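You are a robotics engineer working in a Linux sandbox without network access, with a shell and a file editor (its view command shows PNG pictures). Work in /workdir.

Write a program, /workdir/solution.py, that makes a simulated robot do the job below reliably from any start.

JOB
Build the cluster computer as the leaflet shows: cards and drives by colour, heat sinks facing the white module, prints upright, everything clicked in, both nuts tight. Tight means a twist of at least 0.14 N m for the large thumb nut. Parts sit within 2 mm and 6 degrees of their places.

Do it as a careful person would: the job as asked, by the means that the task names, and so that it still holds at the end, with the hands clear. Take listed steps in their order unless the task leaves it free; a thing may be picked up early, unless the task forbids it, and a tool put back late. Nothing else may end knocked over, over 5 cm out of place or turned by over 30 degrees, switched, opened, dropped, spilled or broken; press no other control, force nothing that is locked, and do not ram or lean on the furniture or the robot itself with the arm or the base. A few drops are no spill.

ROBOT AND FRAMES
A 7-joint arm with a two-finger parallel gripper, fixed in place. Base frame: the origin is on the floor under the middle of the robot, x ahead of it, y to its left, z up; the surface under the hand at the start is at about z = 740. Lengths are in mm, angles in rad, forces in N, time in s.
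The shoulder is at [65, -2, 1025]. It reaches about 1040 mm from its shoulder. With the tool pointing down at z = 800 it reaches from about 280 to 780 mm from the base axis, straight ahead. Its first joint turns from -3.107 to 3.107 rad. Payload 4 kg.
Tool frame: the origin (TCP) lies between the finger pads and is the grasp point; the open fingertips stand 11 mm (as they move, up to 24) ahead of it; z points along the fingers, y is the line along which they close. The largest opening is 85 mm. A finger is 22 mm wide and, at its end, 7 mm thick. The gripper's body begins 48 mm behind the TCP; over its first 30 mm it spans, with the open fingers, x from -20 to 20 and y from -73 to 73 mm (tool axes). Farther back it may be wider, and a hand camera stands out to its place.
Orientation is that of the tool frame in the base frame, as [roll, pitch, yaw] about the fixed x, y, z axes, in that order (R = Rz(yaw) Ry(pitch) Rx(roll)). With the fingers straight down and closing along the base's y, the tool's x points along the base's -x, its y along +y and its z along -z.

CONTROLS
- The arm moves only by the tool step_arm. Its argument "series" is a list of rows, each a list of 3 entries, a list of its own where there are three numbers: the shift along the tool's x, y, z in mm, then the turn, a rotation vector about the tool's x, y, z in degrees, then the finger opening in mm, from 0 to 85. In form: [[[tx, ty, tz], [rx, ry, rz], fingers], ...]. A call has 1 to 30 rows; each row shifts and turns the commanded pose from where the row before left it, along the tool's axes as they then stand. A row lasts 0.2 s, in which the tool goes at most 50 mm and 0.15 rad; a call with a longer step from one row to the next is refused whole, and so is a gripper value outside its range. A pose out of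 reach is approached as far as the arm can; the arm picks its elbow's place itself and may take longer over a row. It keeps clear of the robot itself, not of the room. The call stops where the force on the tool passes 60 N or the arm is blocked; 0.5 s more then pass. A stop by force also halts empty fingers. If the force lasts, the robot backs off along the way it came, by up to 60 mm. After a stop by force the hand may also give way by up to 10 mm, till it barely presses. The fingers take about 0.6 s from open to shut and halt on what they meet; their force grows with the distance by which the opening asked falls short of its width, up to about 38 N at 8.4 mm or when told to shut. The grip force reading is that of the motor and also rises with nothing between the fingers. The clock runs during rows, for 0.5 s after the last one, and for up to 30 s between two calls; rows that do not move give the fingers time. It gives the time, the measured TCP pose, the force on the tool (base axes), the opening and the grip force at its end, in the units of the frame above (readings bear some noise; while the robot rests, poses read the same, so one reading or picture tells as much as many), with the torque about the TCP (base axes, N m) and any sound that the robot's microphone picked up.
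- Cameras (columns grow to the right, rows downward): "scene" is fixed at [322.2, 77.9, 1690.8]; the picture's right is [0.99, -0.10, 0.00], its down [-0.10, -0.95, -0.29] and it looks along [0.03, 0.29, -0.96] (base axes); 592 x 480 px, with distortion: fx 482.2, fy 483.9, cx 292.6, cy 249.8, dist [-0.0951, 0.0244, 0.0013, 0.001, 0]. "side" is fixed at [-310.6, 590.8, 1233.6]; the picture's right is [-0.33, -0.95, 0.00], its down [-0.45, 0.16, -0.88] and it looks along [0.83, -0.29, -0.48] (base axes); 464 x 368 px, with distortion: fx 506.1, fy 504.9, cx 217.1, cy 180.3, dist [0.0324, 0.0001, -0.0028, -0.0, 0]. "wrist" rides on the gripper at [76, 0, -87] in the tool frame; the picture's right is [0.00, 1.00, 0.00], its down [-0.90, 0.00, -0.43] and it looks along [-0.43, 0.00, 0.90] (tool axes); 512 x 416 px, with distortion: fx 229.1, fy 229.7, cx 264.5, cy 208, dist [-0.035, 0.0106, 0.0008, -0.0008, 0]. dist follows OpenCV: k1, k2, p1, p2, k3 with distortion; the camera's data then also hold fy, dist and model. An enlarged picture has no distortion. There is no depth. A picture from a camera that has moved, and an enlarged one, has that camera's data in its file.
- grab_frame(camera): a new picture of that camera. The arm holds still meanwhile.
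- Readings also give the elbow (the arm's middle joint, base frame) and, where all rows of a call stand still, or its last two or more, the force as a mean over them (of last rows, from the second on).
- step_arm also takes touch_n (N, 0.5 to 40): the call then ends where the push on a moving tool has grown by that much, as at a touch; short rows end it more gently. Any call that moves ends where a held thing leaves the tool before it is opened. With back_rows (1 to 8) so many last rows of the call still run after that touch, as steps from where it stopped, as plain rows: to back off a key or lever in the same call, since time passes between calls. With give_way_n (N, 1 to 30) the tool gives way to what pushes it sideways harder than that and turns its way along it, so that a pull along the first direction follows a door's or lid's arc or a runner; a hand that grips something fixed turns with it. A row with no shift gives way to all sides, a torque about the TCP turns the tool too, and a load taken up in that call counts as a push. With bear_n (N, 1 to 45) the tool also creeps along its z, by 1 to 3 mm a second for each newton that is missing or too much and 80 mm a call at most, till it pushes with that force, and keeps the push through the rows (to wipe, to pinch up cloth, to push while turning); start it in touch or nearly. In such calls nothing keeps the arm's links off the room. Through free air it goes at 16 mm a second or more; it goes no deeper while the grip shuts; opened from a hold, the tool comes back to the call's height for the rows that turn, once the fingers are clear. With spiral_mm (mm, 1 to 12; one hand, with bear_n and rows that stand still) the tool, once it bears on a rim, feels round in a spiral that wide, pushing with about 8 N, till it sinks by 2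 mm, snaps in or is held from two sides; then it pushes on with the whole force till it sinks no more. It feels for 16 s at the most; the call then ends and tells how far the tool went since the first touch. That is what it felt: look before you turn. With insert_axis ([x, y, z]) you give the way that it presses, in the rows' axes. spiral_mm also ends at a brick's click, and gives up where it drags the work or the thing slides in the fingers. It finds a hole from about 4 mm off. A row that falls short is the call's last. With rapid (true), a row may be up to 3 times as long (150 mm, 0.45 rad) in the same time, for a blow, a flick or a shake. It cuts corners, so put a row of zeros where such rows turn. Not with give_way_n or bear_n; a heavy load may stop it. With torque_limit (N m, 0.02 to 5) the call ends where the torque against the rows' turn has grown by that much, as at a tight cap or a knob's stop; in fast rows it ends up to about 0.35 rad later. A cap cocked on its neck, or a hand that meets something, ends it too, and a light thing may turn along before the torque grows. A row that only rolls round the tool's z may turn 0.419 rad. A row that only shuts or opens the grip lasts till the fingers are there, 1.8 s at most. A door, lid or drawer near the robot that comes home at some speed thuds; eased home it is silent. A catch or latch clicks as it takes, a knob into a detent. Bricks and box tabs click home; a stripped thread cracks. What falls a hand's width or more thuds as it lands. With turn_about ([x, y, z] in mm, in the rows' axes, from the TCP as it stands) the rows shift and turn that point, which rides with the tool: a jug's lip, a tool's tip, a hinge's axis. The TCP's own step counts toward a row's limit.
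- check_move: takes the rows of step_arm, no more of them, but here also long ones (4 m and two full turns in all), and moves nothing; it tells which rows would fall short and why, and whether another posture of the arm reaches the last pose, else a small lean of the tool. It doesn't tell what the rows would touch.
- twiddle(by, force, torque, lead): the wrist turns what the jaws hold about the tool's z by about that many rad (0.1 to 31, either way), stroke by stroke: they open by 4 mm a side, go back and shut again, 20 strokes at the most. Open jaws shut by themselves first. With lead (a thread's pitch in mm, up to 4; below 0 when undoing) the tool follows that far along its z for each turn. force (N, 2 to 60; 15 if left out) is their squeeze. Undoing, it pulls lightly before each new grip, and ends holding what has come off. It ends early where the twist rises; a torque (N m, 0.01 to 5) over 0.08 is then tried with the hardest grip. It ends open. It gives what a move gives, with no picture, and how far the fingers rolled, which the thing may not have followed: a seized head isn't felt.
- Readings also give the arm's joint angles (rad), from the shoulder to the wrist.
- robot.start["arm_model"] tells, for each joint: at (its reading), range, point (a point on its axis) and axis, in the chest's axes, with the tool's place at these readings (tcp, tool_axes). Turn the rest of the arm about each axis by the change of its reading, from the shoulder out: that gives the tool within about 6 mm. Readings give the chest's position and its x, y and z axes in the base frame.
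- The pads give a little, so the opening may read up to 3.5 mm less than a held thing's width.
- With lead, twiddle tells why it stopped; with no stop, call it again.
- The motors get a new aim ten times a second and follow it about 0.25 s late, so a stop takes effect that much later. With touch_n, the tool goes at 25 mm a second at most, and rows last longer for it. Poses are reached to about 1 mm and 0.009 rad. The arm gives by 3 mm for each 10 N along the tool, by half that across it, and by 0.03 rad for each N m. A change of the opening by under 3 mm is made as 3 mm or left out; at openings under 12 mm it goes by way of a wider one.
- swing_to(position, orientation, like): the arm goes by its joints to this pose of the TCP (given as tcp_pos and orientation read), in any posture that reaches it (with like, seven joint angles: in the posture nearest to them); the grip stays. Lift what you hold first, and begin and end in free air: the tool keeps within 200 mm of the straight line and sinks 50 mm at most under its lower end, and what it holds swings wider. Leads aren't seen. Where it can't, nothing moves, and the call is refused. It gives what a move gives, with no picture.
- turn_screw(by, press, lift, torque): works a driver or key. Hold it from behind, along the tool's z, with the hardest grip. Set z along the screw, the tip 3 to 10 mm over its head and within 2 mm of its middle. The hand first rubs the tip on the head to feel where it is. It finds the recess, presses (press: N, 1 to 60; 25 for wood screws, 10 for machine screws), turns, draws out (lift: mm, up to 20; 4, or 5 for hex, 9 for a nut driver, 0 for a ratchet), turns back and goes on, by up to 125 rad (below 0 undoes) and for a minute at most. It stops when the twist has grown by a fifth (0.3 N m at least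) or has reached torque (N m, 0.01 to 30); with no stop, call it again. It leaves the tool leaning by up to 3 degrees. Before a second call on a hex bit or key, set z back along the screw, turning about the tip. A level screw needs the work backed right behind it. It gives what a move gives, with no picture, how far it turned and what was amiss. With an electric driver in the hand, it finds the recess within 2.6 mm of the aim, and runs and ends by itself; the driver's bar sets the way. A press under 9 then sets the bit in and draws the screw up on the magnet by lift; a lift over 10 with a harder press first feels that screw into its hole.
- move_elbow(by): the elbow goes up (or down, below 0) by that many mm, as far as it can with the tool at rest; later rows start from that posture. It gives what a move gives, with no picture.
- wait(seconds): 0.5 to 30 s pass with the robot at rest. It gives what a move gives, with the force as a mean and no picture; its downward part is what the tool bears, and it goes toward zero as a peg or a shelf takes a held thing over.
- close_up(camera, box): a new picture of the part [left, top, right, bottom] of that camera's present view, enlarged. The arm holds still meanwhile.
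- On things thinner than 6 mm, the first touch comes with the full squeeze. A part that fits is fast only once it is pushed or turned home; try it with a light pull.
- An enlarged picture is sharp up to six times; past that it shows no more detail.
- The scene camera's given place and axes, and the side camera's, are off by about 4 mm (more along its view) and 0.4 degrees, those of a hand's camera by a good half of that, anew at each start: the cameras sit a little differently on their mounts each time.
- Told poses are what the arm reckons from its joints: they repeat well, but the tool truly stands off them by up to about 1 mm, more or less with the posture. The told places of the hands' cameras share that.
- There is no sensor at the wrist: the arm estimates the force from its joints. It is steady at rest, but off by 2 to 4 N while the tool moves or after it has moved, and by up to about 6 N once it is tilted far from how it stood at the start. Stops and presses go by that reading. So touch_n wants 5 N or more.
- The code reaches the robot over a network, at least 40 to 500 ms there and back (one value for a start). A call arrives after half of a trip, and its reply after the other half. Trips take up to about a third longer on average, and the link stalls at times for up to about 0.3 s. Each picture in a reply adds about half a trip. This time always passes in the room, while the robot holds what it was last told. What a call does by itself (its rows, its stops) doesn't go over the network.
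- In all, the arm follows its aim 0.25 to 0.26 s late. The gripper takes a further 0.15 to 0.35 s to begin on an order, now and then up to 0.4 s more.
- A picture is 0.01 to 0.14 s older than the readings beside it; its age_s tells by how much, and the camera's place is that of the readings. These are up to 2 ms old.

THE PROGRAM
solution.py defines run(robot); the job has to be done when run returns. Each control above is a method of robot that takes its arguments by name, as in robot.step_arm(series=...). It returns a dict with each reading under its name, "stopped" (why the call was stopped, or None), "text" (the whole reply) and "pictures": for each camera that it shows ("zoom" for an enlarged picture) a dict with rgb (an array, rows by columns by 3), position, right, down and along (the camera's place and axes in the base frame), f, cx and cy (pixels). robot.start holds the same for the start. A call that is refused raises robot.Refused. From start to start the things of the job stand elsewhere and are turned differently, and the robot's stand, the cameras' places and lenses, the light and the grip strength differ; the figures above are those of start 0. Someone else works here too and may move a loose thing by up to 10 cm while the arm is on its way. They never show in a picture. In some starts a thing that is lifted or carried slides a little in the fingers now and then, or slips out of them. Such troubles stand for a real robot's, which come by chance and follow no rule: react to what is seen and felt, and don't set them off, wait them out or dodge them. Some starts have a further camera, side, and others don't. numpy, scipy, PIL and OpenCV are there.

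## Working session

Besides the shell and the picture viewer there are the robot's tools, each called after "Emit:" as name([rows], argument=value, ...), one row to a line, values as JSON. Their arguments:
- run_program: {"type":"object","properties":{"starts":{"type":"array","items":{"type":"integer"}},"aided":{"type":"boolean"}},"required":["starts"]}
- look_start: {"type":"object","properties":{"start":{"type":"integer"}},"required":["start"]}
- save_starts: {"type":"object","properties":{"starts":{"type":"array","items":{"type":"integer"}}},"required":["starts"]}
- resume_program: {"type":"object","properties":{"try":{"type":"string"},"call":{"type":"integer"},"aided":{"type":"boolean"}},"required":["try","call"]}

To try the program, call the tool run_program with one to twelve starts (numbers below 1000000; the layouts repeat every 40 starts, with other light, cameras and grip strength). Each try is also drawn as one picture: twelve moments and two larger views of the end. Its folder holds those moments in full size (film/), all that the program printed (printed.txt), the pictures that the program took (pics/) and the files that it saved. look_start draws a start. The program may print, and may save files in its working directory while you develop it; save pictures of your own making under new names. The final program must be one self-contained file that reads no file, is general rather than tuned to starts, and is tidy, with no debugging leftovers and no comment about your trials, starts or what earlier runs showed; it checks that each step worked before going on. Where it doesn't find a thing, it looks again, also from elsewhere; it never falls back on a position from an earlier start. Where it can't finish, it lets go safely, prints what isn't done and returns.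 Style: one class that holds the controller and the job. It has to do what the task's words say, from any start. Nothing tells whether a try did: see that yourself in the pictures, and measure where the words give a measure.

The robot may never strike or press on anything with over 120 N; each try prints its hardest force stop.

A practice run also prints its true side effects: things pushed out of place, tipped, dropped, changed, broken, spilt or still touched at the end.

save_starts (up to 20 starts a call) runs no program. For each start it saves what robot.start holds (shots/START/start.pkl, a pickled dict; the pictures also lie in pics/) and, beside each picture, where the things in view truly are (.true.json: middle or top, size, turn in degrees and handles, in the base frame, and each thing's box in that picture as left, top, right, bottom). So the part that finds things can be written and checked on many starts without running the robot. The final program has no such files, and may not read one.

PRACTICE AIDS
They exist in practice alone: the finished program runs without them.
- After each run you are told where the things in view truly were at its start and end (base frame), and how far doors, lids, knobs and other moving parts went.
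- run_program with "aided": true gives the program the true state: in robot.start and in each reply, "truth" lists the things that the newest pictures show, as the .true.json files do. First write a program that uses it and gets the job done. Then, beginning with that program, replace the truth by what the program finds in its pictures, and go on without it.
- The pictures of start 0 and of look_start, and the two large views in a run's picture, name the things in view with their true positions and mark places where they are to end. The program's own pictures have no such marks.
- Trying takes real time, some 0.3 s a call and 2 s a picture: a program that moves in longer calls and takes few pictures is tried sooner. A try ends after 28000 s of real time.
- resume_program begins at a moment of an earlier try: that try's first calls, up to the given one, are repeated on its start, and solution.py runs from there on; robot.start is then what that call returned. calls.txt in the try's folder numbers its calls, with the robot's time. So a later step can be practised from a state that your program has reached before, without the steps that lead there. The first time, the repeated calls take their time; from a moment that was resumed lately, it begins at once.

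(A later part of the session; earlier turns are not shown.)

View /workdir/runs/035_start4037/film.png

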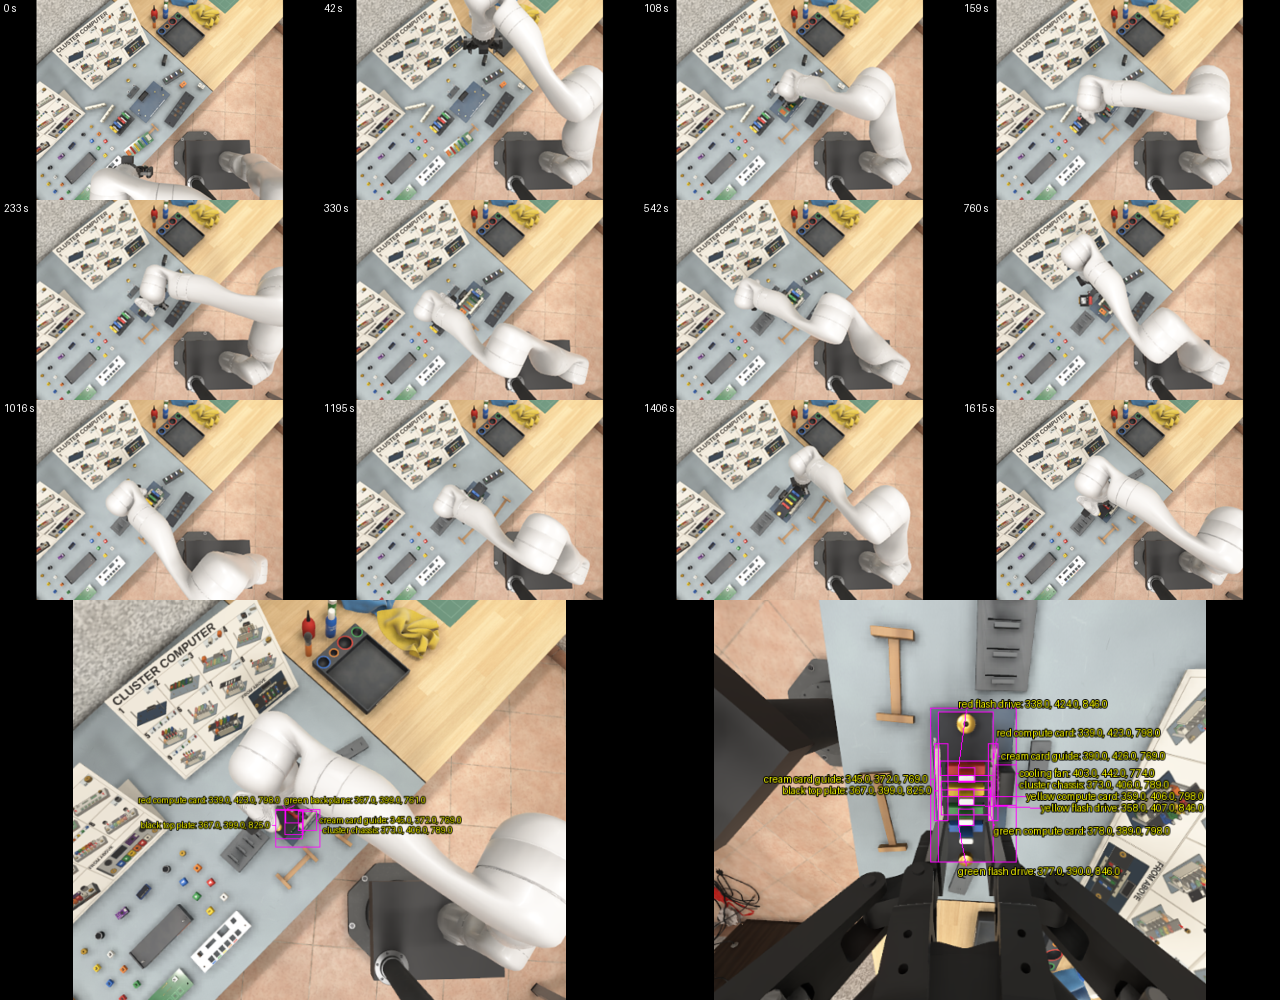

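Emit:
run_program(starts=[5001,5003,5004,5009,5011,5014,5018,5019,5020,5021,5023,5028])

```text
start 5001: the program ran to its end; ended at 1025 s after 501 calls; force stops 0; side effects: none; picture: runs/036_start5001/film.png
truly, at the start (base frame, mm): cluster chassis middle [390.0, 345.0, 789.0], turned -45.0 degrees; cream card guide middle [319.0, 594.0, 760.0], turned -53.0 degrees; cream card guide middle [404.0, 536.0, 760.0], turned 22.0 degrees; cooling fan middle [640.0, 343.0, 765.0], turned -69.0 degrees; silver pillar middle [447.0, 490.0, 785.0], turned -20.0 degrees; silver pillar middle [488.0, 474.0, 785.0], turned -20.0 degrees; black top plate middle [346.0, 163.0, 754.0], turned -51.0 degrees; green backplane middle [176.0, 350.0, 758.0], turned -25.0 degrees; orange power module middle [524.0, 174.0, 754.0], turned 120.0 degrees; white network module middle [476.0, 202.0, 754.0], turned 135.0 degrees; red compute card middle [225.0, 466.0, 782.0], turned -49.0 degrees; red flash drive middle [556.0, 268.0, 763.0], turned -56.0 degrees; yellow compute card middle [185.0, 511.0, 782.0], turned -49.0 degrees; yellow flash drive middle [592.0, 214.0, 763.0], turned -56.0 degrees; green compute card middle [244.0, 443.0, 782.0], turned -49.0 degrees; green flash drive middle [539.0, 294.0, 763.0], turned -56.0 degrees
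truly, at the end (base frame, mm): cluster chassis middle [391.0, 345.0, 789.0], turned -45.0 degrees; cream card guide middle [359.0, 312.0, 769.0], turned 135.0 degrees; cream card guide middle [409.0, 362.0, 769.0], turned -45.0 degrees; cooling fan middle [423.0, 377.0, 774.0], turned -45.0 degrees; silver pillar middle [320.0, 402.0, 786.0], turned -5.0 degrees; silver pillar middle [448.0, 275.0, 786.0], turned -35.0 degrees; black top plate middle [384.0, 338.0, 825.0], turned -45.0 degrees; green backplane middle [384.0, 338.0, 761.0], turned -45.0 degrees; orange power module middle [336.0, 385.0, 771.0], turned -45.0 degrees; white network module middle [431.0, 291.0, 771.0], turned -45.0 degrees; red compute card middle [357.0, 364.0, 798.0], turned -45.0 degrees; red flash drive middle [356.0, 365.0, 846.0], turned -45.0 degrees; yellow compute card middle [376.0, 346.0, 798.0], turned -44.0 degrees; yellow flash drive middle [375.0, 347.0, 846.0], turned -45.0 degrees; green compute card middle [394.0, 327.0, 798.0], turned -45.0 degrees; green flash drive middle [393.0, 329.0, 846.0], turned -45.0 degrees
The cluster computer is built.

start 5003: the program ran to its end; ended at 1480 s after 688 calls; force stops 0; side effects: none; picture: runs/036_start5003/film.png
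truly, at the start (base frame, mm): cluster chassis middle [387.0, 490.0, 789.0], turned -38.0 degrees; cream card guide middle [264.0, 687.0, 760.0], turned -45.0 degrees; cream card guide middle [302.0, 740.0, 760.0], turned 109.0 degrees; cooling fan middle [439.0, 226.0, 765.0], turned 99.0 degrees; silver pillar middle [364.0, 681.0, 785.0], turned -51.0 degrees; silver pillar middle [391.0, 647.0, 785.0], turned -51.0 degrees; black top plate middle [335.0, 351.0, 754.0], turned -37.0 degrees; green backplane middle [147.0, 566.0, 754.0], turned 138.0 degrees; orange power module middle [505.0, 382.0, 754.0], turned -66.0 degrees; white network module middle [486.0, 305.0, 754.0], turned -110.0 degrees; red compute card middle [256.0, 604.0, 782.0], turned -43.0 degrees; red flash drive middle [600.0, 444.0, 763.0], turned -61.0 degrees; yellow compute card middle [212.0, 645.0, 782.0], turned -43.0 degrees; yellow flash drive middle [631.0, 388.0, 763.0], turned -61.0 degrees; green compute card middle [277.0, 583.0, 782.0], turned -43.0 degrees; green flash drive middle [584.0, 472.0, 763.0], turned -61.0 degrees
truly, at the end (base frame, mm): cluster chassis middle [387.0, 490.0, 789.0], turned -39.0 degrees; cream card guide middle [402.0, 510.0, 769.0], turned -39.0 degrees; cream card guide middle [359.0, 454.0, 769.0], turned 141.0 degrees; cooling fan middle [415.0, 526.0, 774.0], turned 142.0 degrees; silver pillar middle [310.0, 539.0, 786.0], turned -59.0 degrees; silver pillar middle [451.0, 426.0, 786.0], turned -59.0 degrees; black top plate middle [381.0, 482.0, 825.0], turned -39.0 degrees; green backplane middle [380.0, 482.0, 761.0], turned -39.0 degrees; orange power module middle [328.0, 524.0, 771.0], turned -39.0 degrees; white network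 module middle [433.0, 441.0, 771.0], turned -39.0 degrees; red compute card middle [351.0, 506.0, 798.0], turned -39.0 degrees; red flash drive middle [349.0, 507.0, 846.0], turned -39.0 degrees; yellow compute card middle [372.0, 489.0, 798.0], turned -39.0 degrees; yellow flash drive middle [371.0, 491.0, 846.0], turned -39.0 degrees; green compute card middle [392.0, 473.0, 798.0], turned -39.0 degrees; green flash drive middle [391.0, 474.0, 846.0], turned -39.0 degrees
backplane: it slipped out of the fingers
guide: the fingers met something beside it
blue card: it slipped out of the fingers
The cluster computer is built.

start 5004: the program ran to its end; ended at 1176 s after 593 calls; force stops 0; side effects: none; picture: runs/036_start5004/film.png
truly, at the start (base frame, mm): cluster chassis middle [386.0, 415.0, 789.0], turned -47.0 degrees; cream card guide middle [259.0, 584.0, 760.0], turned -41.0 degrees; cream card guide middle [304.0, 674.0, 760.0], turned -106.0 degrees; cooling fan middle [629.0, 400.0, 765.0], turned -156.0 degrees; silver pillar middle [432.0, 595.0, 785.0], turned -74.0 degrees; silver pillar middle [445.0, 553.0, 785.0], turned -74.0 degrees; black top plate middle [420.0, 225.0, 754.0], turned -44.0 degrees; green backplane middle [200.0, 380.0, 758.0], turned 155.0 degrees; orange power module middle [475.0, 282.0, 754.0], turned -24.0 degrees; white network module middle [557.0, 256.0, 754.0], turned -15.0 degrees; red compute card middle [231.0, 515.0, 782.0], turned -44.0 degrees; red flash drive middle [576.0, 343.0, 763.0], turned -53.0 degrees; yellow compute card middle [188.0, 556.0, 782.0], turned -44.0 degrees; yellow flash drive middle [615.0, 292.0, 763.0], turned -53.0 degrees; green compute card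 middle [253.0, 494.0, 782.0], turned -44.0 degrees; green flash drive middle [557.0, 369.0, 763.0], turned -53.0 degrees
truly, at the end (base frame, mm): cluster chassis middle [386.0, 413.0, 789.0], turned -47.0 degrees; cream card guide middle [404.0, 430.0, 769.0], turned -47.0 degrees; cream card guide middle [353.0, 383.0, 769.0], turned 133.0 degrees; cooling fan middle [419.0, 445.0, 774.0], turned -47.0 degrees; silver pillar middle [317.0, 472.0, 786.0], turned -65.0 degrees; silver pillar middle [440.0, 341.0, 786.0], turned -94.0 degrees; black top plate middle [378.0, 407.0, 825.0], turned -47.0 degrees; green backplane middle [378.0, 407.0, 761.0], turned -47.0 degrees; orange power module middle [333.0, 456.0, 771.0], turned -47.0 degrees; white network module middle [424.0, 358.0, 771.0], turned -46.0 degrees; red compute card middle [353.0, 434.0, 798.0], turned -47.0 degrees; red flash drive middle [352.0, 435.0, 846.0], turned -47.0 degrees; yellow compute card middle [371.0, 415.0, 798.0], turned -47.0 degrees; yellow flash drive middle [370.0, 416.0, 846.0], turned -47.0 degrees; green compute card middle [389.0, 396.0, 798.0], turned -47.0 degrees; green flash drive middle [388.0, 397.0, 846.0], turned -47.0 degrees
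plate: it would not go into its seat
plate: it would not go into its seat
The cluster computer is built.

start 5009: the program ran to its end; ended at 1057 s after 526 calls; force stops 0; side effects: none; picture: runs/036_start5009/film.png
truly, at the start (base frame, mm): cluster chassis middle [345.0, 520.0, 789.0], turned -44.0 degrees; cream card guide middle [237.0, 725.0, 760.0], turned -56.0 degrees; cream card guide middle [301.0, 777.0, 760.0], turned -31.0 degrees; cooling fan middle [593.0, 488.0, 765.0], turned -147.0 degrees; silver pillar middle [425.0, 678.0, 785.0], turned -26.0 degrees; silver pillar middle [465.0, 659.0, 785.0], turned -26.0 degrees; black top plate middle [321.0, 317.0, 754.0], turned -48.0 degrees; green backplane middle [107.0, 552.0, 758.0], turned 113.0 degrees; orange power module middle [432.0, 313.0, 754.0], turned -9.0 degrees; white network module middle [474.0, 276.0, 754.0], turned 149.0 degrees; red compute card middle [209.0, 651.0, 782.0], turned -49.0 degrees; red flash drive middle [516.0, 424.0, 763.0], turned -48.0 degrees; yellow compute card middle [169.0, 696.0, 782.0], turned -49.0 degrees; yellow flash drive middle [559.0, 376.0, 763.0], turned -48.0 degrees; green compute card middle [229.0, 628.0, 782.0], turned -49.0 degrees; green flash drive middle [495.0, 448.0, 763.0], turned -48.0 degrees
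truly, at the end (base frame, mm): cluster chassis middle [344.0, 518.0, 789.0], turned -43.0 degrees; cream card guide middle [361.0, 537.0, 769.0], turned -43.0 degrees; cream card guide middle [312.0, 485.0, 769.0], turned 137.0 degrees; cooling fan middle [375.0, 552.0, 774.0], turned -43.0 degrees; silver pillar middle [402.0, 449.0, 786.0], turned -39.0 degrees; silver pillar middle [271.0, 573.0, 786.0], turned -8.0 degrees; black top plate middle [337.0, 512.0, 825.0], turned -43.0 degrees; green backplane middle [337.0, 511.0, 761.0], turned -43.0 degrees; orange power module middle [288.0, 557.0, 771.0], turned -42.0 degrees; white network module middle [386.0, 465.0, 771.0], turned -43.0 degrees; red compute card middle [310.0, 537.0, 798.0], turned -43.0 degrees; red flash drive middle [309.0, 538.0, 846.0], turned -43.0 degrees; yellow compute card middle [329.0, 519.0, 798.0], turned -43.0 degrees; yellow flash drive middle [328.0, 520.0, 846.0], turned -44.0 degrees; green compute card middle [348.0, 501.0, 798.0], turned -43.0 degrees; green flash drive middle [347.0, 502.0, 846.0], turned -43.0 degrees
The cluster computer is built.

start 5011: the program ran to its end; ended at 883 s after 498 calls; force stops 0; side effects: none; picture: runs/036_start5011/film.png
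truly, at the start (base frame, mm): cluster chassis middle [294.0, 461.0, 789.0], turned -49.0 degrees; cream card guide middle [199.0, 636.0, 760.0], turned 117.0 degrees; cream card guide middle [264.0, 681.0, 760.0], turned -58.0 degrees; cooling fan middle [495.0, 410.0, 765.0], turned 54.0 degrees; silver pillar middle [349.0, 637.0, 785.0], turned -75.0 degrees; silver pillar middle [360.0, 595.0, 785.0], turned -75.0 degrees; black top plate middle [266.0, 246.0, 754.0], turned -33.0 degrees; green backplane middle [60.0, 408.0, 752.0], turned -47.0 degrees; orange power module middle [386.0, 307.0, 754.0], turned -49.0 degrees; white network module middle [401.0, 248.0, 754.0], turned 35.0 degrees; red compute card middle [123.0, 578.0, 782.0], turned -50.0 degrees; red flash drive middle [441.0, 348.0, 763.0], turned -43.0 degrees; yellow compute card middle [84.0, 624.0, 782.0], turned -50.0 degrees; yellow flash drive middle [488.0, 304.0, 763.0], turned -43.0 degrees; green compute card middle [142.0, 555.0, 782.0], turned -50.0 degrees; green flash drive middle [418.0, 370.0, 763.0], turned -43.0 degrees
truly, at the end (base frame, mm): cluster chassis middle [293.0, 459.0, 789.0], turned -48.0 degrees; cream card guide middle [312.0, 476.0, 769.0], turned -48.0 degrees; cream card guide middle [260.0, 429.0, 769.0], turned 132.0 degrees; cooling fan middle [327.0, 490.0, 774.0], turned 132.0 degrees; silver pillar middle [226.0, 519.0, 786.0], turned -68.0 degrees; silver pillar middle [346.0, 385.0, 786.0], turned -99.0 degrees; black top plate middle [286.0, 452.0, 825.0], turned -48.0 degrees; green backplane middle [286.0, 453.0, 761.0], turned -48.0 degrees; orange power module middle [241.0, 502.0, 771.0], turned -48.0 degrees; white network module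 middle [331.0, 403.0, 771.0], turned -47.0 degrees; red compute card middle [261.0, 481.0, 798.0], turned -48.0 degrees; red flash drive middle [259.0, 483.0, 846.0], turned -48.0 degrees; yellow compute card middle [279.0, 461.0, 798.0], turned -48.0 degrees; yellow flash drive middle [278.0, 462.0, 846.0], turned -48.0 degrees; green compute card middle [296.0, 442.0, 798.0], turned -48.0 degrees; green flash drive middle [295.0, 443.0, 846.0], turned -48.0 degrees
The cluster computer is built.

start 5014: the program ran to its end; ended at 979 s after 514 calls; force stops 0; side effects: none; picture: runs/036_start5014/film.png
truly, at the start (base frame, mm): cluster chassis middle [289.0, 536.0, 789.0], turned -41.0 degrees; cream card guide middle [286.0, 885.0, 760.0], turned -116.0 degrees; cream card guide middle [225.0, 704.0, 760.0], turned 75.0 degrees; cooling fan middle [510.0, 473.0, 765.0], turned 145.0 degrees; silver pillar middle [324.0, 697.0, 785.0], turned -64.0 degrees; silver pillar middle [344.0, 658.0, 785.0], turned -64.0 degrees; black top plate middle [260.0, 334.0, 754.0], turned -46.0 degrees; green backplane middle [39.0, 750.0, 756.0], turned 57.0 degrees; orange power module middle [328.0, 369.0, 754.0], turned 22.0 degrees; white network module middle [389.0, 351.0, 754.0], turned 140.0 degrees; red compute card middle [112.0, 639.0, 782.0], turned -44.0 degrees; red flash drive middle [447.0, 423.0, 763.0], turned -46.0 degrees; yellow compute card middle [69.0, 681.0, 782.0], turned -44.0 degrees; yellow flash drive middle [491.0, 378.0, 763.0], turned -46.0 degrees; green compute card middle [134.0, 618.0, 782.0], turned -44.0 degrees; green flash drive middle [424.0, 446.0, 763.0], turned -46.0 degrees
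truly, at the end (base frame, mm): cluster chassis middle [289.0, 534.0, 789.0], turned -40.0 degrees; cream card guide middle [260.0, 500.0, 769.0], turned 140.0 degrees; cream card guide middle [305.0, 554.0, 769.0], turned -40.0 degrees; cooling fan middle [318.0, 570.0, 774.0], turned 140.0 degrees; silver pillar middle [351.0, 468.0, 786.0], turned -74.0 degrees; silver pillar middle [214.0, 585.0, 786.0], turned -45.0 degrees; black top plate middle [282.0, 527.0, 825.0], turned -40.0 degrees; green backplane middle [282.0, 527.0, 761.0], turned -40.0 degrees; orange power module middle [231.0, 569.0, 772.0], turned -41.0 degrees; white network module middle [334.0, 484.0, 771.0], turned -40.0 degrees; red compute card middle [253.0, 551.0, 798.0], turned -40.0 degrees; red flash drive middle [252.0, 553.0, 846.0], turned -41.0 degrees; yellow compute card middle [274.0, 534.0, 798.0], turned -40.0 degrees; yellow flash drive middle [272.0, 535.0, 846.0], turned -41.0 degrees; green compute card middle [294.0, 517.0, 798.0], turned -40.0 degrees; green flash drive middle [293.0, 518.0, 846.0], turned -40.0 degrees
The cluster computer is built.

start 5018: the program ran to its end; ended at 937 s after 536 calls; force stops 0; side effects: none; picture: runs/036_start5018/film.png
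truly, at the start (base frame, mm): cluster chassis middle [314.0, 471.0, 789.0], turned -45.0 degrees; cream card guide middle [187.0, 658.0, 760.0], turned 141.0 degrees; cream card guide middle [250.0, 760.0, 760.0], turned 21.0 degrees; cooling fan middle [406.0, 533.0, 765.0], turned 149.0 degrees; silver pillar middle [336.0, 673.0, 785.0], turned -26.0 degrees; silver pillar middle [376.0, 654.0, 785.0], turned -26.0 degrees; black top plate middle [289.0, 271.0, 754.0], turned -45.0 degrees; green backplane middle [119.0, 456.0, 758.0], turned -35.0 degrees; orange power module middle [321.0, 330.0, 754.0], turned -141.0 degrees; white network module middle [431.0, 339.0, 754.0], turned -153.0 degrees; red compute card middle [171.0, 570.0, 782.0], turned -54.0 degrees; red flash drive middle [467.0, 388.0, 763.0], turned -29.0 degrees; yellow compute card middle [135.0, 619.0, 782.0], turned -54.0 degrees; yellow flash drive middle [523.0, 357.0, 763.0], turned -29.0 degrees; green compute card middle [188.0, 546.0, 782.0], turned -54.0 degrees; green flash drive middle [439.0, 404.0, 763.0], turned -29.0 degrees
truly, at the end (base frame, mm): cluster chassis middle [314.0, 471.0, 789.0], turned -46.0 degrees; cream card guide middle [332.0, 489.0, 769.0], turned -45.0 degrees; cream card guide middle [282.0, 439.0, 769.0], turned 135.0 degrees; cooling fan middle [347.0, 503.0, 774.0], turned 135.0 degrees; silver pillar middle [244.0, 528.0, 786.0], turned -12.0 degrees; silver pillar middle [370.0, 400.0, 786.0], turned -44.0 degrees; black top plate middle [307.0, 464.0, 825.0], turned -46.0 degrees; green backplane middle [307.0, 464.0, 761.0], turned -46.0 degrees; orange power module middle [260.0, 512.0, 771.0], turned -46.0 degrees; white network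 module middle [354.0, 416.0, 771.0], turned -45.0 degrees; red compute card middle [281.0, 491.0, 798.0], turned -46.0 degrees; red flash drive middle [279.0, 493.0, 846.0], turned -45.0 degrees; yellow compute card middle [299.0, 472.0, 798.0], turned -46.0 degrees; yellow flash drive middle [298.0, 474.0, 846.0], turned -46.0 degrees; green compute card middle [317.0, 454.0, 798.0], turned -46.0 degrees; green flash drive middle [316.0, 455.0, 846.0], turned -46.0 degrees
The cluster computer is built.

start 5019: the program ran to its end; ended at 1135 s after 549 calls; force stops 0; side effects: none; picture: runs/036_start5019/film.png
truly, at the start (base frame, mm): cluster chassis middle [329.0, 445.0, 789.0], turned -47.0 degrees; cream card guide middle [222.0, 638.0, 760.0], turned -44.0 degrees; cream card guide middle [280.0, 701.0, 760.0], turned -7.0 degrees; cooling fan middle [496.0, 515.0, 765.0], turned 37.0 degrees; silver pillar middle [334.0, 588.0, 785.0], turned -50.0 degrees; silver pillar middle [362.0, 554.0, 785.0], turned -50.0 degrees; black top plate middle [331.0, 255.0, 754.0], turned -44.0 degrees; green backplane middle [149.0, 419.0, 757.0], turned 113.0 degrees; orange power module middle [433.0, 289.0, 754.0], turned 34.0 degrees; white network module middle [462.0, 221.0, 754.0], turned -56.0 degrees; red compute card middle [184.0, 558.0, 782.0], turned -56.0 degrees; red flash drive middle [507.0, 340.0, 763.0], turned -46.0 degrees; yellow compute card middle [150.0, 608.0, 782.0], turned -56.0 degrees; yellow flash drive middle [551.0, 294.0, 763.0], turned -46.0 degrees; green compute card middle [201.0, 534.0, 782.0], turned -56.0 degrees; green flash drive middle [485.0, 363.0, 763.0], turned -46.0 degrees
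truly, at the end (base frame, mm): cluster chassis middle [327.0, 441.0, 789.0], turned -46.0 degrees; cream card guide middle [295.0, 410.0, 769.0], turned 134.0 degrees; cream card guide middle [345.0, 459.0, 769.0], turned -46.0 degrees; cooling fan middle [360.0, 473.0, 774.0], turned 134.0 degrees; silver pillar middle [258.0, 499.0, 786.0], turned -37.0 degrees; silver pillar middle [383.0, 369.0, 786.0], turned -69.0 degrees; black top plate middle [320.0, 434.0, 825.0], turned -46.0 degrees; green backplane middle [320.0, 434.0, 761.0], turned -46.0 degrees; orange power module middle [274.0, 482.0, 771.0], turned -46.0 degrees; white network module middle [367.0, 386.0, 771.0], turned -46.0 degrees; red compute card middle [294.0, 462.0, 798.0], turned -46.0 degrees; red flash drive middle [293.0, 463.0, 846.0], turned -46.0 degrees; yellow compute card middle [312.0, 443.0, 798.0], turned -46.0 degrees; yellow flash drive middle [311.0, 444.0, 846.0], turned -46.0 degrees; green compute card middle [330.0, 424.0, 798.0], turned -46.0 degrees; green flash drive middle [329.0, 426.0, 846.0], turned -46.0 degrees
backplane: it slipped out of the fingers
plate: it would not go into its seat
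green drive: it went beside its seat
The cluster computer is built.

start 5020: the program ran to its end; ended at 1090 s after 515 calls; force stops 0; side effects: none; picture: runs/036_start5020/film.png
truly, at the start (base frame, mm): cluster chassis middle [369.0, 490.0, 789.0], turned -47.0 degrees; cream card guide middle [296.0, 712.0, 760.0], turned -37.0 degrees; cream card guide middle [335.0, 742.0, 760.0], turned -50.0 degrees; cooling fan middle [579.0, 465.0, 765.0], turned -132.0 degrees; silver pillar middle [395.0, 615.0, 785.0], turned -19.0 degrees; silver pillar middle [437.0, 601.0, 785.0], turned -19.0 degrees; black top plate middle [335.0, 314.0, 754.0], turned -37.0 degrees; green backplane middle [119.0, 549.0, 754.0], turned -10.0 degrees; orange power module middle [454.0, 329.0, 754.0], turned -158.0 degrees; white network module middle [499.0, 248.0, 754.0], turned 98.0 degrees; red compute card middle [243.0, 643.0, 782.0], turned -46.0 degrees; red flash drive middle [514.0, 398.0, 763.0], turned -37.0 degrees; yellow compute card middle [201.0, 686.0, 782.0], turned -46.0 degrees; yellow flash drive middle [565.0, 359.0, 763.0], turned -37.0 degrees; green compute card middle [264.0, 621.0, 782.0], turned -46.0 degrees; green flash drive middle [489.0, 417.0, 763.0], turned -37.0 degrees
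truly, at the end (base frame, mm): cluster chassis middle [370.0, 490.0, 789.0], turned -47.0 degrees; cream card guide middle [337.0, 460.0, 769.0], turned 133.0 degrees; cream card guide middle [388.0, 507.0, 769.0], turned -47.0 degrees; cooling fan middle [403.0, 522.0, 774.0], turned -47.0 degrees; silver pillar middle [424.0, 418.0, 786.0], turned -35.0 degrees; silver pillar middle [301.0, 549.0, 786.0], turned -6.0 degrees; black top plate middle [362.0, 484.0, 825.0], turned -47.0 degrees; green backplane middle [362.0, 484.0, 761.0], turned -47.0 degrees; orange power module middle [317.0, 532.0, 771.0], turned -47.0 degrees; white network module middle [408.0, 435.0, 772.0], turned -46.0 degrees; red compute card middle [337.0, 511.0, 798.0], turned -47.0 degrees; red flash drive middle [336.0, 513.0, 846.0], turned -47.0 degrees; yellow compute card middle [354.0, 492.0, 798.0], turned -47.0 degrees; yellow flash drive middle [353.0, 493.0, 846.0], turned -47.0 degrees; green compute card middle [372.0, 473.0, 798.0], turned -47.0 degrees; green flash drive middle [371.0, 474.0, 846.0], turned -47.0 degrees
nut: it is not where it was seen
The cluster computer is built.

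start 5021: the program ran to its end; ended at 999 s after 503 calls; force stops 0; side effects: none; picture: runs/036_start5021/film.png
truly, at the start (base frame, mm): cluster chassis middle [546.0, 169.0, 789.0], turned -90.0 degrees; cream card guide middle [640.0, 354.0, 760.0], turned -82.0 degrees; cream card guide middle [765.0, 357.0, 760.0], turned 100.0 degrees; cooling fan middle [721.0, 71.0, 765.0], turned 146.0 degrees; silver pillar middle [660.0, 257.0, 785.0], turned -75.0 degrees; silver pillar middle [672.0, 215.0, 785.0], turned -75.0 degrees; black top plate middle [423.0, 35.0, 754.0], turned -99.0 degrees; green backplane middle [406.0, 351.0, 755.0], turned -97.0 degrees; orange power module middle [524.0, 13.0, 754.0], turned 22.0 degrees; white network module middle [517.0, -43.0, 754.0], turned -89.0 degrees; red compute card middle [556.0, 376.0, 782.0], turned -72.0 degrees; red flash drive middle [587.0, 3.0, 763.0], turned -87.0 degrees; yellow compute card middle [538.0, 433.0, 782.0], turned -72.0 degrees; yellow flash drive middle [590.0, -61.0, 763.0], turned -87.0 degrees; green compute card middle [566.0, 348.0, 782.0], turned -72.0 degrees; green flash drive middle [585.0, 35.0, 763.0], turned -87.0 degrees
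truly, at the end (base frame, mm): cluster chassis middle [544.0, 167.0, 789.0], turned -89.0 degrees; cream card guide middle [499.0, 166.0, 769.0], turned 91.0 degrees; cream card guide middle [570.0, 167.0, 769.0], turned -89.0 degrees; cooling fan middle [590.0, 168.0, 774.0], turned 91.0 degrees; silver pillar middle [536.0, 76.0, 786.0], turned -96.0 degrees; silver pillar middle [533.0, 256.0, 786.0], turned -69.0 degrees; black top plate middle [534.0, 166.0, 825.0], turned -89.0 degrees; green backplane middle [534.0, 167.0, 761.0], turned -89.0 degrees; orange power module middle [533.0, 234.0, 771.0], turned -90.0 degrees; white network module middle [536.0, 99.0, 771.0], turned -89.0 degrees; red compute card middle [534.0, 204.0, 798.0], turned -89.0 degrees; red flash drive middle [534.0, 206.0, 846.0], turned -89.0 degrees; yellow compute card middle [534.0, 178.0, 798.0], turned -89.0 degrees; yellow flash drive middle [534.0, 180.0, 846.0], turned -90.0 degrees; green compute card middle [534.0, 152.0, 798.0], turned -89.0 degrees; green flash drive middle [535.0, 153.0, 846.0], turned -89.0 degrees
The cluster computer is built.

start 5023: the program ran to its end; ended at 993 s after 535 calls; force stops 0; side effects: none; picture: runs/036_start5023/film.png
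truly, at the start (base frame, mm): cluster chassis middle [327.0, 507.0, 789.0], turned -39.0 degrees; cream card guide middle [190.0, 694.0, 760.0], turned -42.0 degrees; cream card guide middle [243.0, 738.0, 760.0], turned -44.0 degrees; cooling fan middle [531.0, 447.0, 765.0], turned -26.0 degrees; silver pillar middle [355.0, 644.0, 785.0], turned -50.0 degrees; silver pillar middle [384.0, 610.0, 785.0], turned -50.0 degrees; black top plate middle [283.0, 314.0, 754.0], turned -41.0 degrees; green backplane middle [117.0, 472.0, 758.0], turned -54.0 degrees; orange power module middle [403.0, 310.0, 754.0], turned 6.0 degrees; white network module middle [425.0, 230.0, 754.0], turned 17.0 degrees; red compute card middle [148.0, 606.0, 782.0], turned -36.0 degrees; red flash drive middle [479.0, 391.0, 763.0], turned -61.0 degrees; yellow compute card middle [99.0, 642.0, 782.0], turned -36.0 degrees; yellow flash drive middle [510.0, 335.0, 763.0], turned -61.0 degrees; green compute card middle [172.0, 589.0, 782.0], turned -36.0 degrees; green flash drive middle [463.0, 419.0, 763.0], turned -61.0 degrees
truly, at the end (base frame, mm): cluster chassis middle [327.0, 507.0, 789.0], turned -39.0 degrees; cream card guide middle [299.0, 472.0, 769.0], turned 141.0 degrees; cream card guide middle [343.0, 526.0, 769.0], turned -39.0 degrees; cooling fan middle [356.0, 543.0, 774.0], turned -39.0 degrees; silver pillar middle [252.0, 556.0, 786.0], turned -60.0 degrees; silver pillar middle [391.0, 442.0, 786.0], turned -56.0 degrees; black top plate middle [321.0, 499.0, 825.0], turned -40.0 degrees; green backplane middle [321.0, 499.0, 761.0], turned -39.0 degrees; orange power module middle [269.0, 542.0, 771.0], turned -39.0 degrees; white network module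 middle [373.0, 457.0, 771.0], turned -39.0 degrees; red compute card middle [292.0, 523.0, 798.0], turned -39.0 degrees; red flash drive middle [291.0, 524.0, 846.0], turned -39.0 degrees; yellow compute card middle [312.0, 507.0, 798.0], turned -39.0 degrees; yellow flash drive middle [311.0, 508.0, 846.0], turned -39.0 degrees; green compute card middle [332.0, 490.0, 798.0], turned -39.0 degrees; green flash drive middle [331.0, 491.0, 846.0], turned -40.0 degrees
green card: it slipped out of the fingers
The cluster computer is built.

start 5028: the program ran to its end; ended at 1628 s after 709 calls; force stops 0; side effects: none; picture: runs/036_start5028/film.png
truly, at the start (base frame, mm): cluster chassis middle [244.0, 495.0, 789.0], turned 145.0 degrees; cream card guide middle [155.0, 673.0, 760.0], turned -40.0 degrees; cream card guide middle [196.0, 729.0, 760.0], turned 98.0 degrees; cooling fan middle [488.0, 424.0, 765.0], turned 171.0 degrees; silver pillar middle [299.0, 645.0, 785.0], turned -34.0 degrees; silver pillar middle [335.0, 621.0, 785.0], turned -34.0 degrees; black top plate middle [196.0, 363.0, 754.0], turned -43.0 degrees; green backplane middle [-16.0, 537.0, 755.0], turned -19.0 degrees; orange power module middle [322.0, 353.0, 754.0], turned 55.0 degrees; white network module middle [308.0, 217.0, 754.0], turned 175.0 degrees; red compute card middle [88.0, 629.0, 782.0], turned -57.0 degrees; red flash drive middle [382.0, 384.0, 763.0], turned -46.0 degrees; yellow compute card middle [55.0, 679.0, 782.0], turned -57.0 degrees; yellow flash drive middle [426.0, 338.0, 763.0], turned -46.0 degrees; green compute card middle [105.0, 604.0, 782.0], turned -57.0 degrees; green flash drive middle [360.0, 407.0, 763.0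], turned -46.0 degrees
truly, at the end (base frame, mm): cluster chassis middle [246.0, 493.0, 789.0], turned 144.0 degrees; cream card guide middle [272.0, 529.0, 769.0], turned -36.0 degrees; cream card guide middle [231.0, 473.0, 769.0], turned 144.0 degrees; cooling fan middle [219.0, 456.0, 774.0], turned 144.0 degrees; silver pillar middle [324.0, 448.0, 786.0], turned -41.0 degrees; silver pillar middle [179.0, 554.0, 786.0], turned -10.0 degrees; black top plate middle [252.0, 501.0, 825.0], turned -36.0 degrees; green backplane middle [252.0, 501.0, 761.0], turned 144.0 degrees; orange power module middle [306.0, 462.0, 771.0], turned 144.0 degrees; white network module middle [197.0, 541.0, 771.0], turned 144.0 degrees; red compute card middle [282.0, 479.0, 798.0], turned 143.0 degrees; red flash drive middle [283.0, 479.0, 846.0], turned -37.0 degrees; yellow compute card middle [261.0, 495.0, 798.0], turned 144.0 degrees; yellow flash drive middle [262.0, 494.0, 846.0], turned -35.0 degrees; green compute card middle [240.0, 510.0, 798.0], turned 143.0 degrees; green flash drive middle [241.0, 509.0, 846.0], turned -37.0 degrees
green drive: it is not where it was seen
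green drive: it is not where it was seen
green drive: it is nowhere to be seen
green drive: it is not where it was seen
green drive: it is nowhere to be seen
green drive: it is not where it was seen
The cluster computer is built.
```

```bash
cp /workdir/solution.py /workdir/w/final_v11.py
```

```text
(no output)
```

```bash
cd /workdir && cmp solution.py w/final_v11.py && echo same && wc -l solution.py && ls runs | tail -15 && ls runs/036_start5028 && ls runs/036_start5028/film | head -20 && cat runs/036_start5028/printed.txt
```

```text
same
2014 solution.py
035_start4037
035_start4038
035_start4039
036_start5001
036_start5003
036_start5004
036_start5009
036_start5011
036_start5014
036_start5018
036_start5019
036_start5020
036_start5021
036_start5023
036_start5028
calls.txt
film
film.png
pics
printed.txt
solution.py
00_0s.png
01_46s.png
02_124s.png
03_182s.png
04_255s.png
05_365s.png
06_518s.png
07_724s.png
08_1025s.png
09_1210s.png
10_1419s.png
11_1628s.png
green drive: it is not where it was seen
green drive: it is not where it was seen
green drive: it is nowhere to be seen
green drive: it is not where it was seen
green drive: it is nowhere to be seen
green drive: it is not where it was seen
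The cluster computer is built.
```

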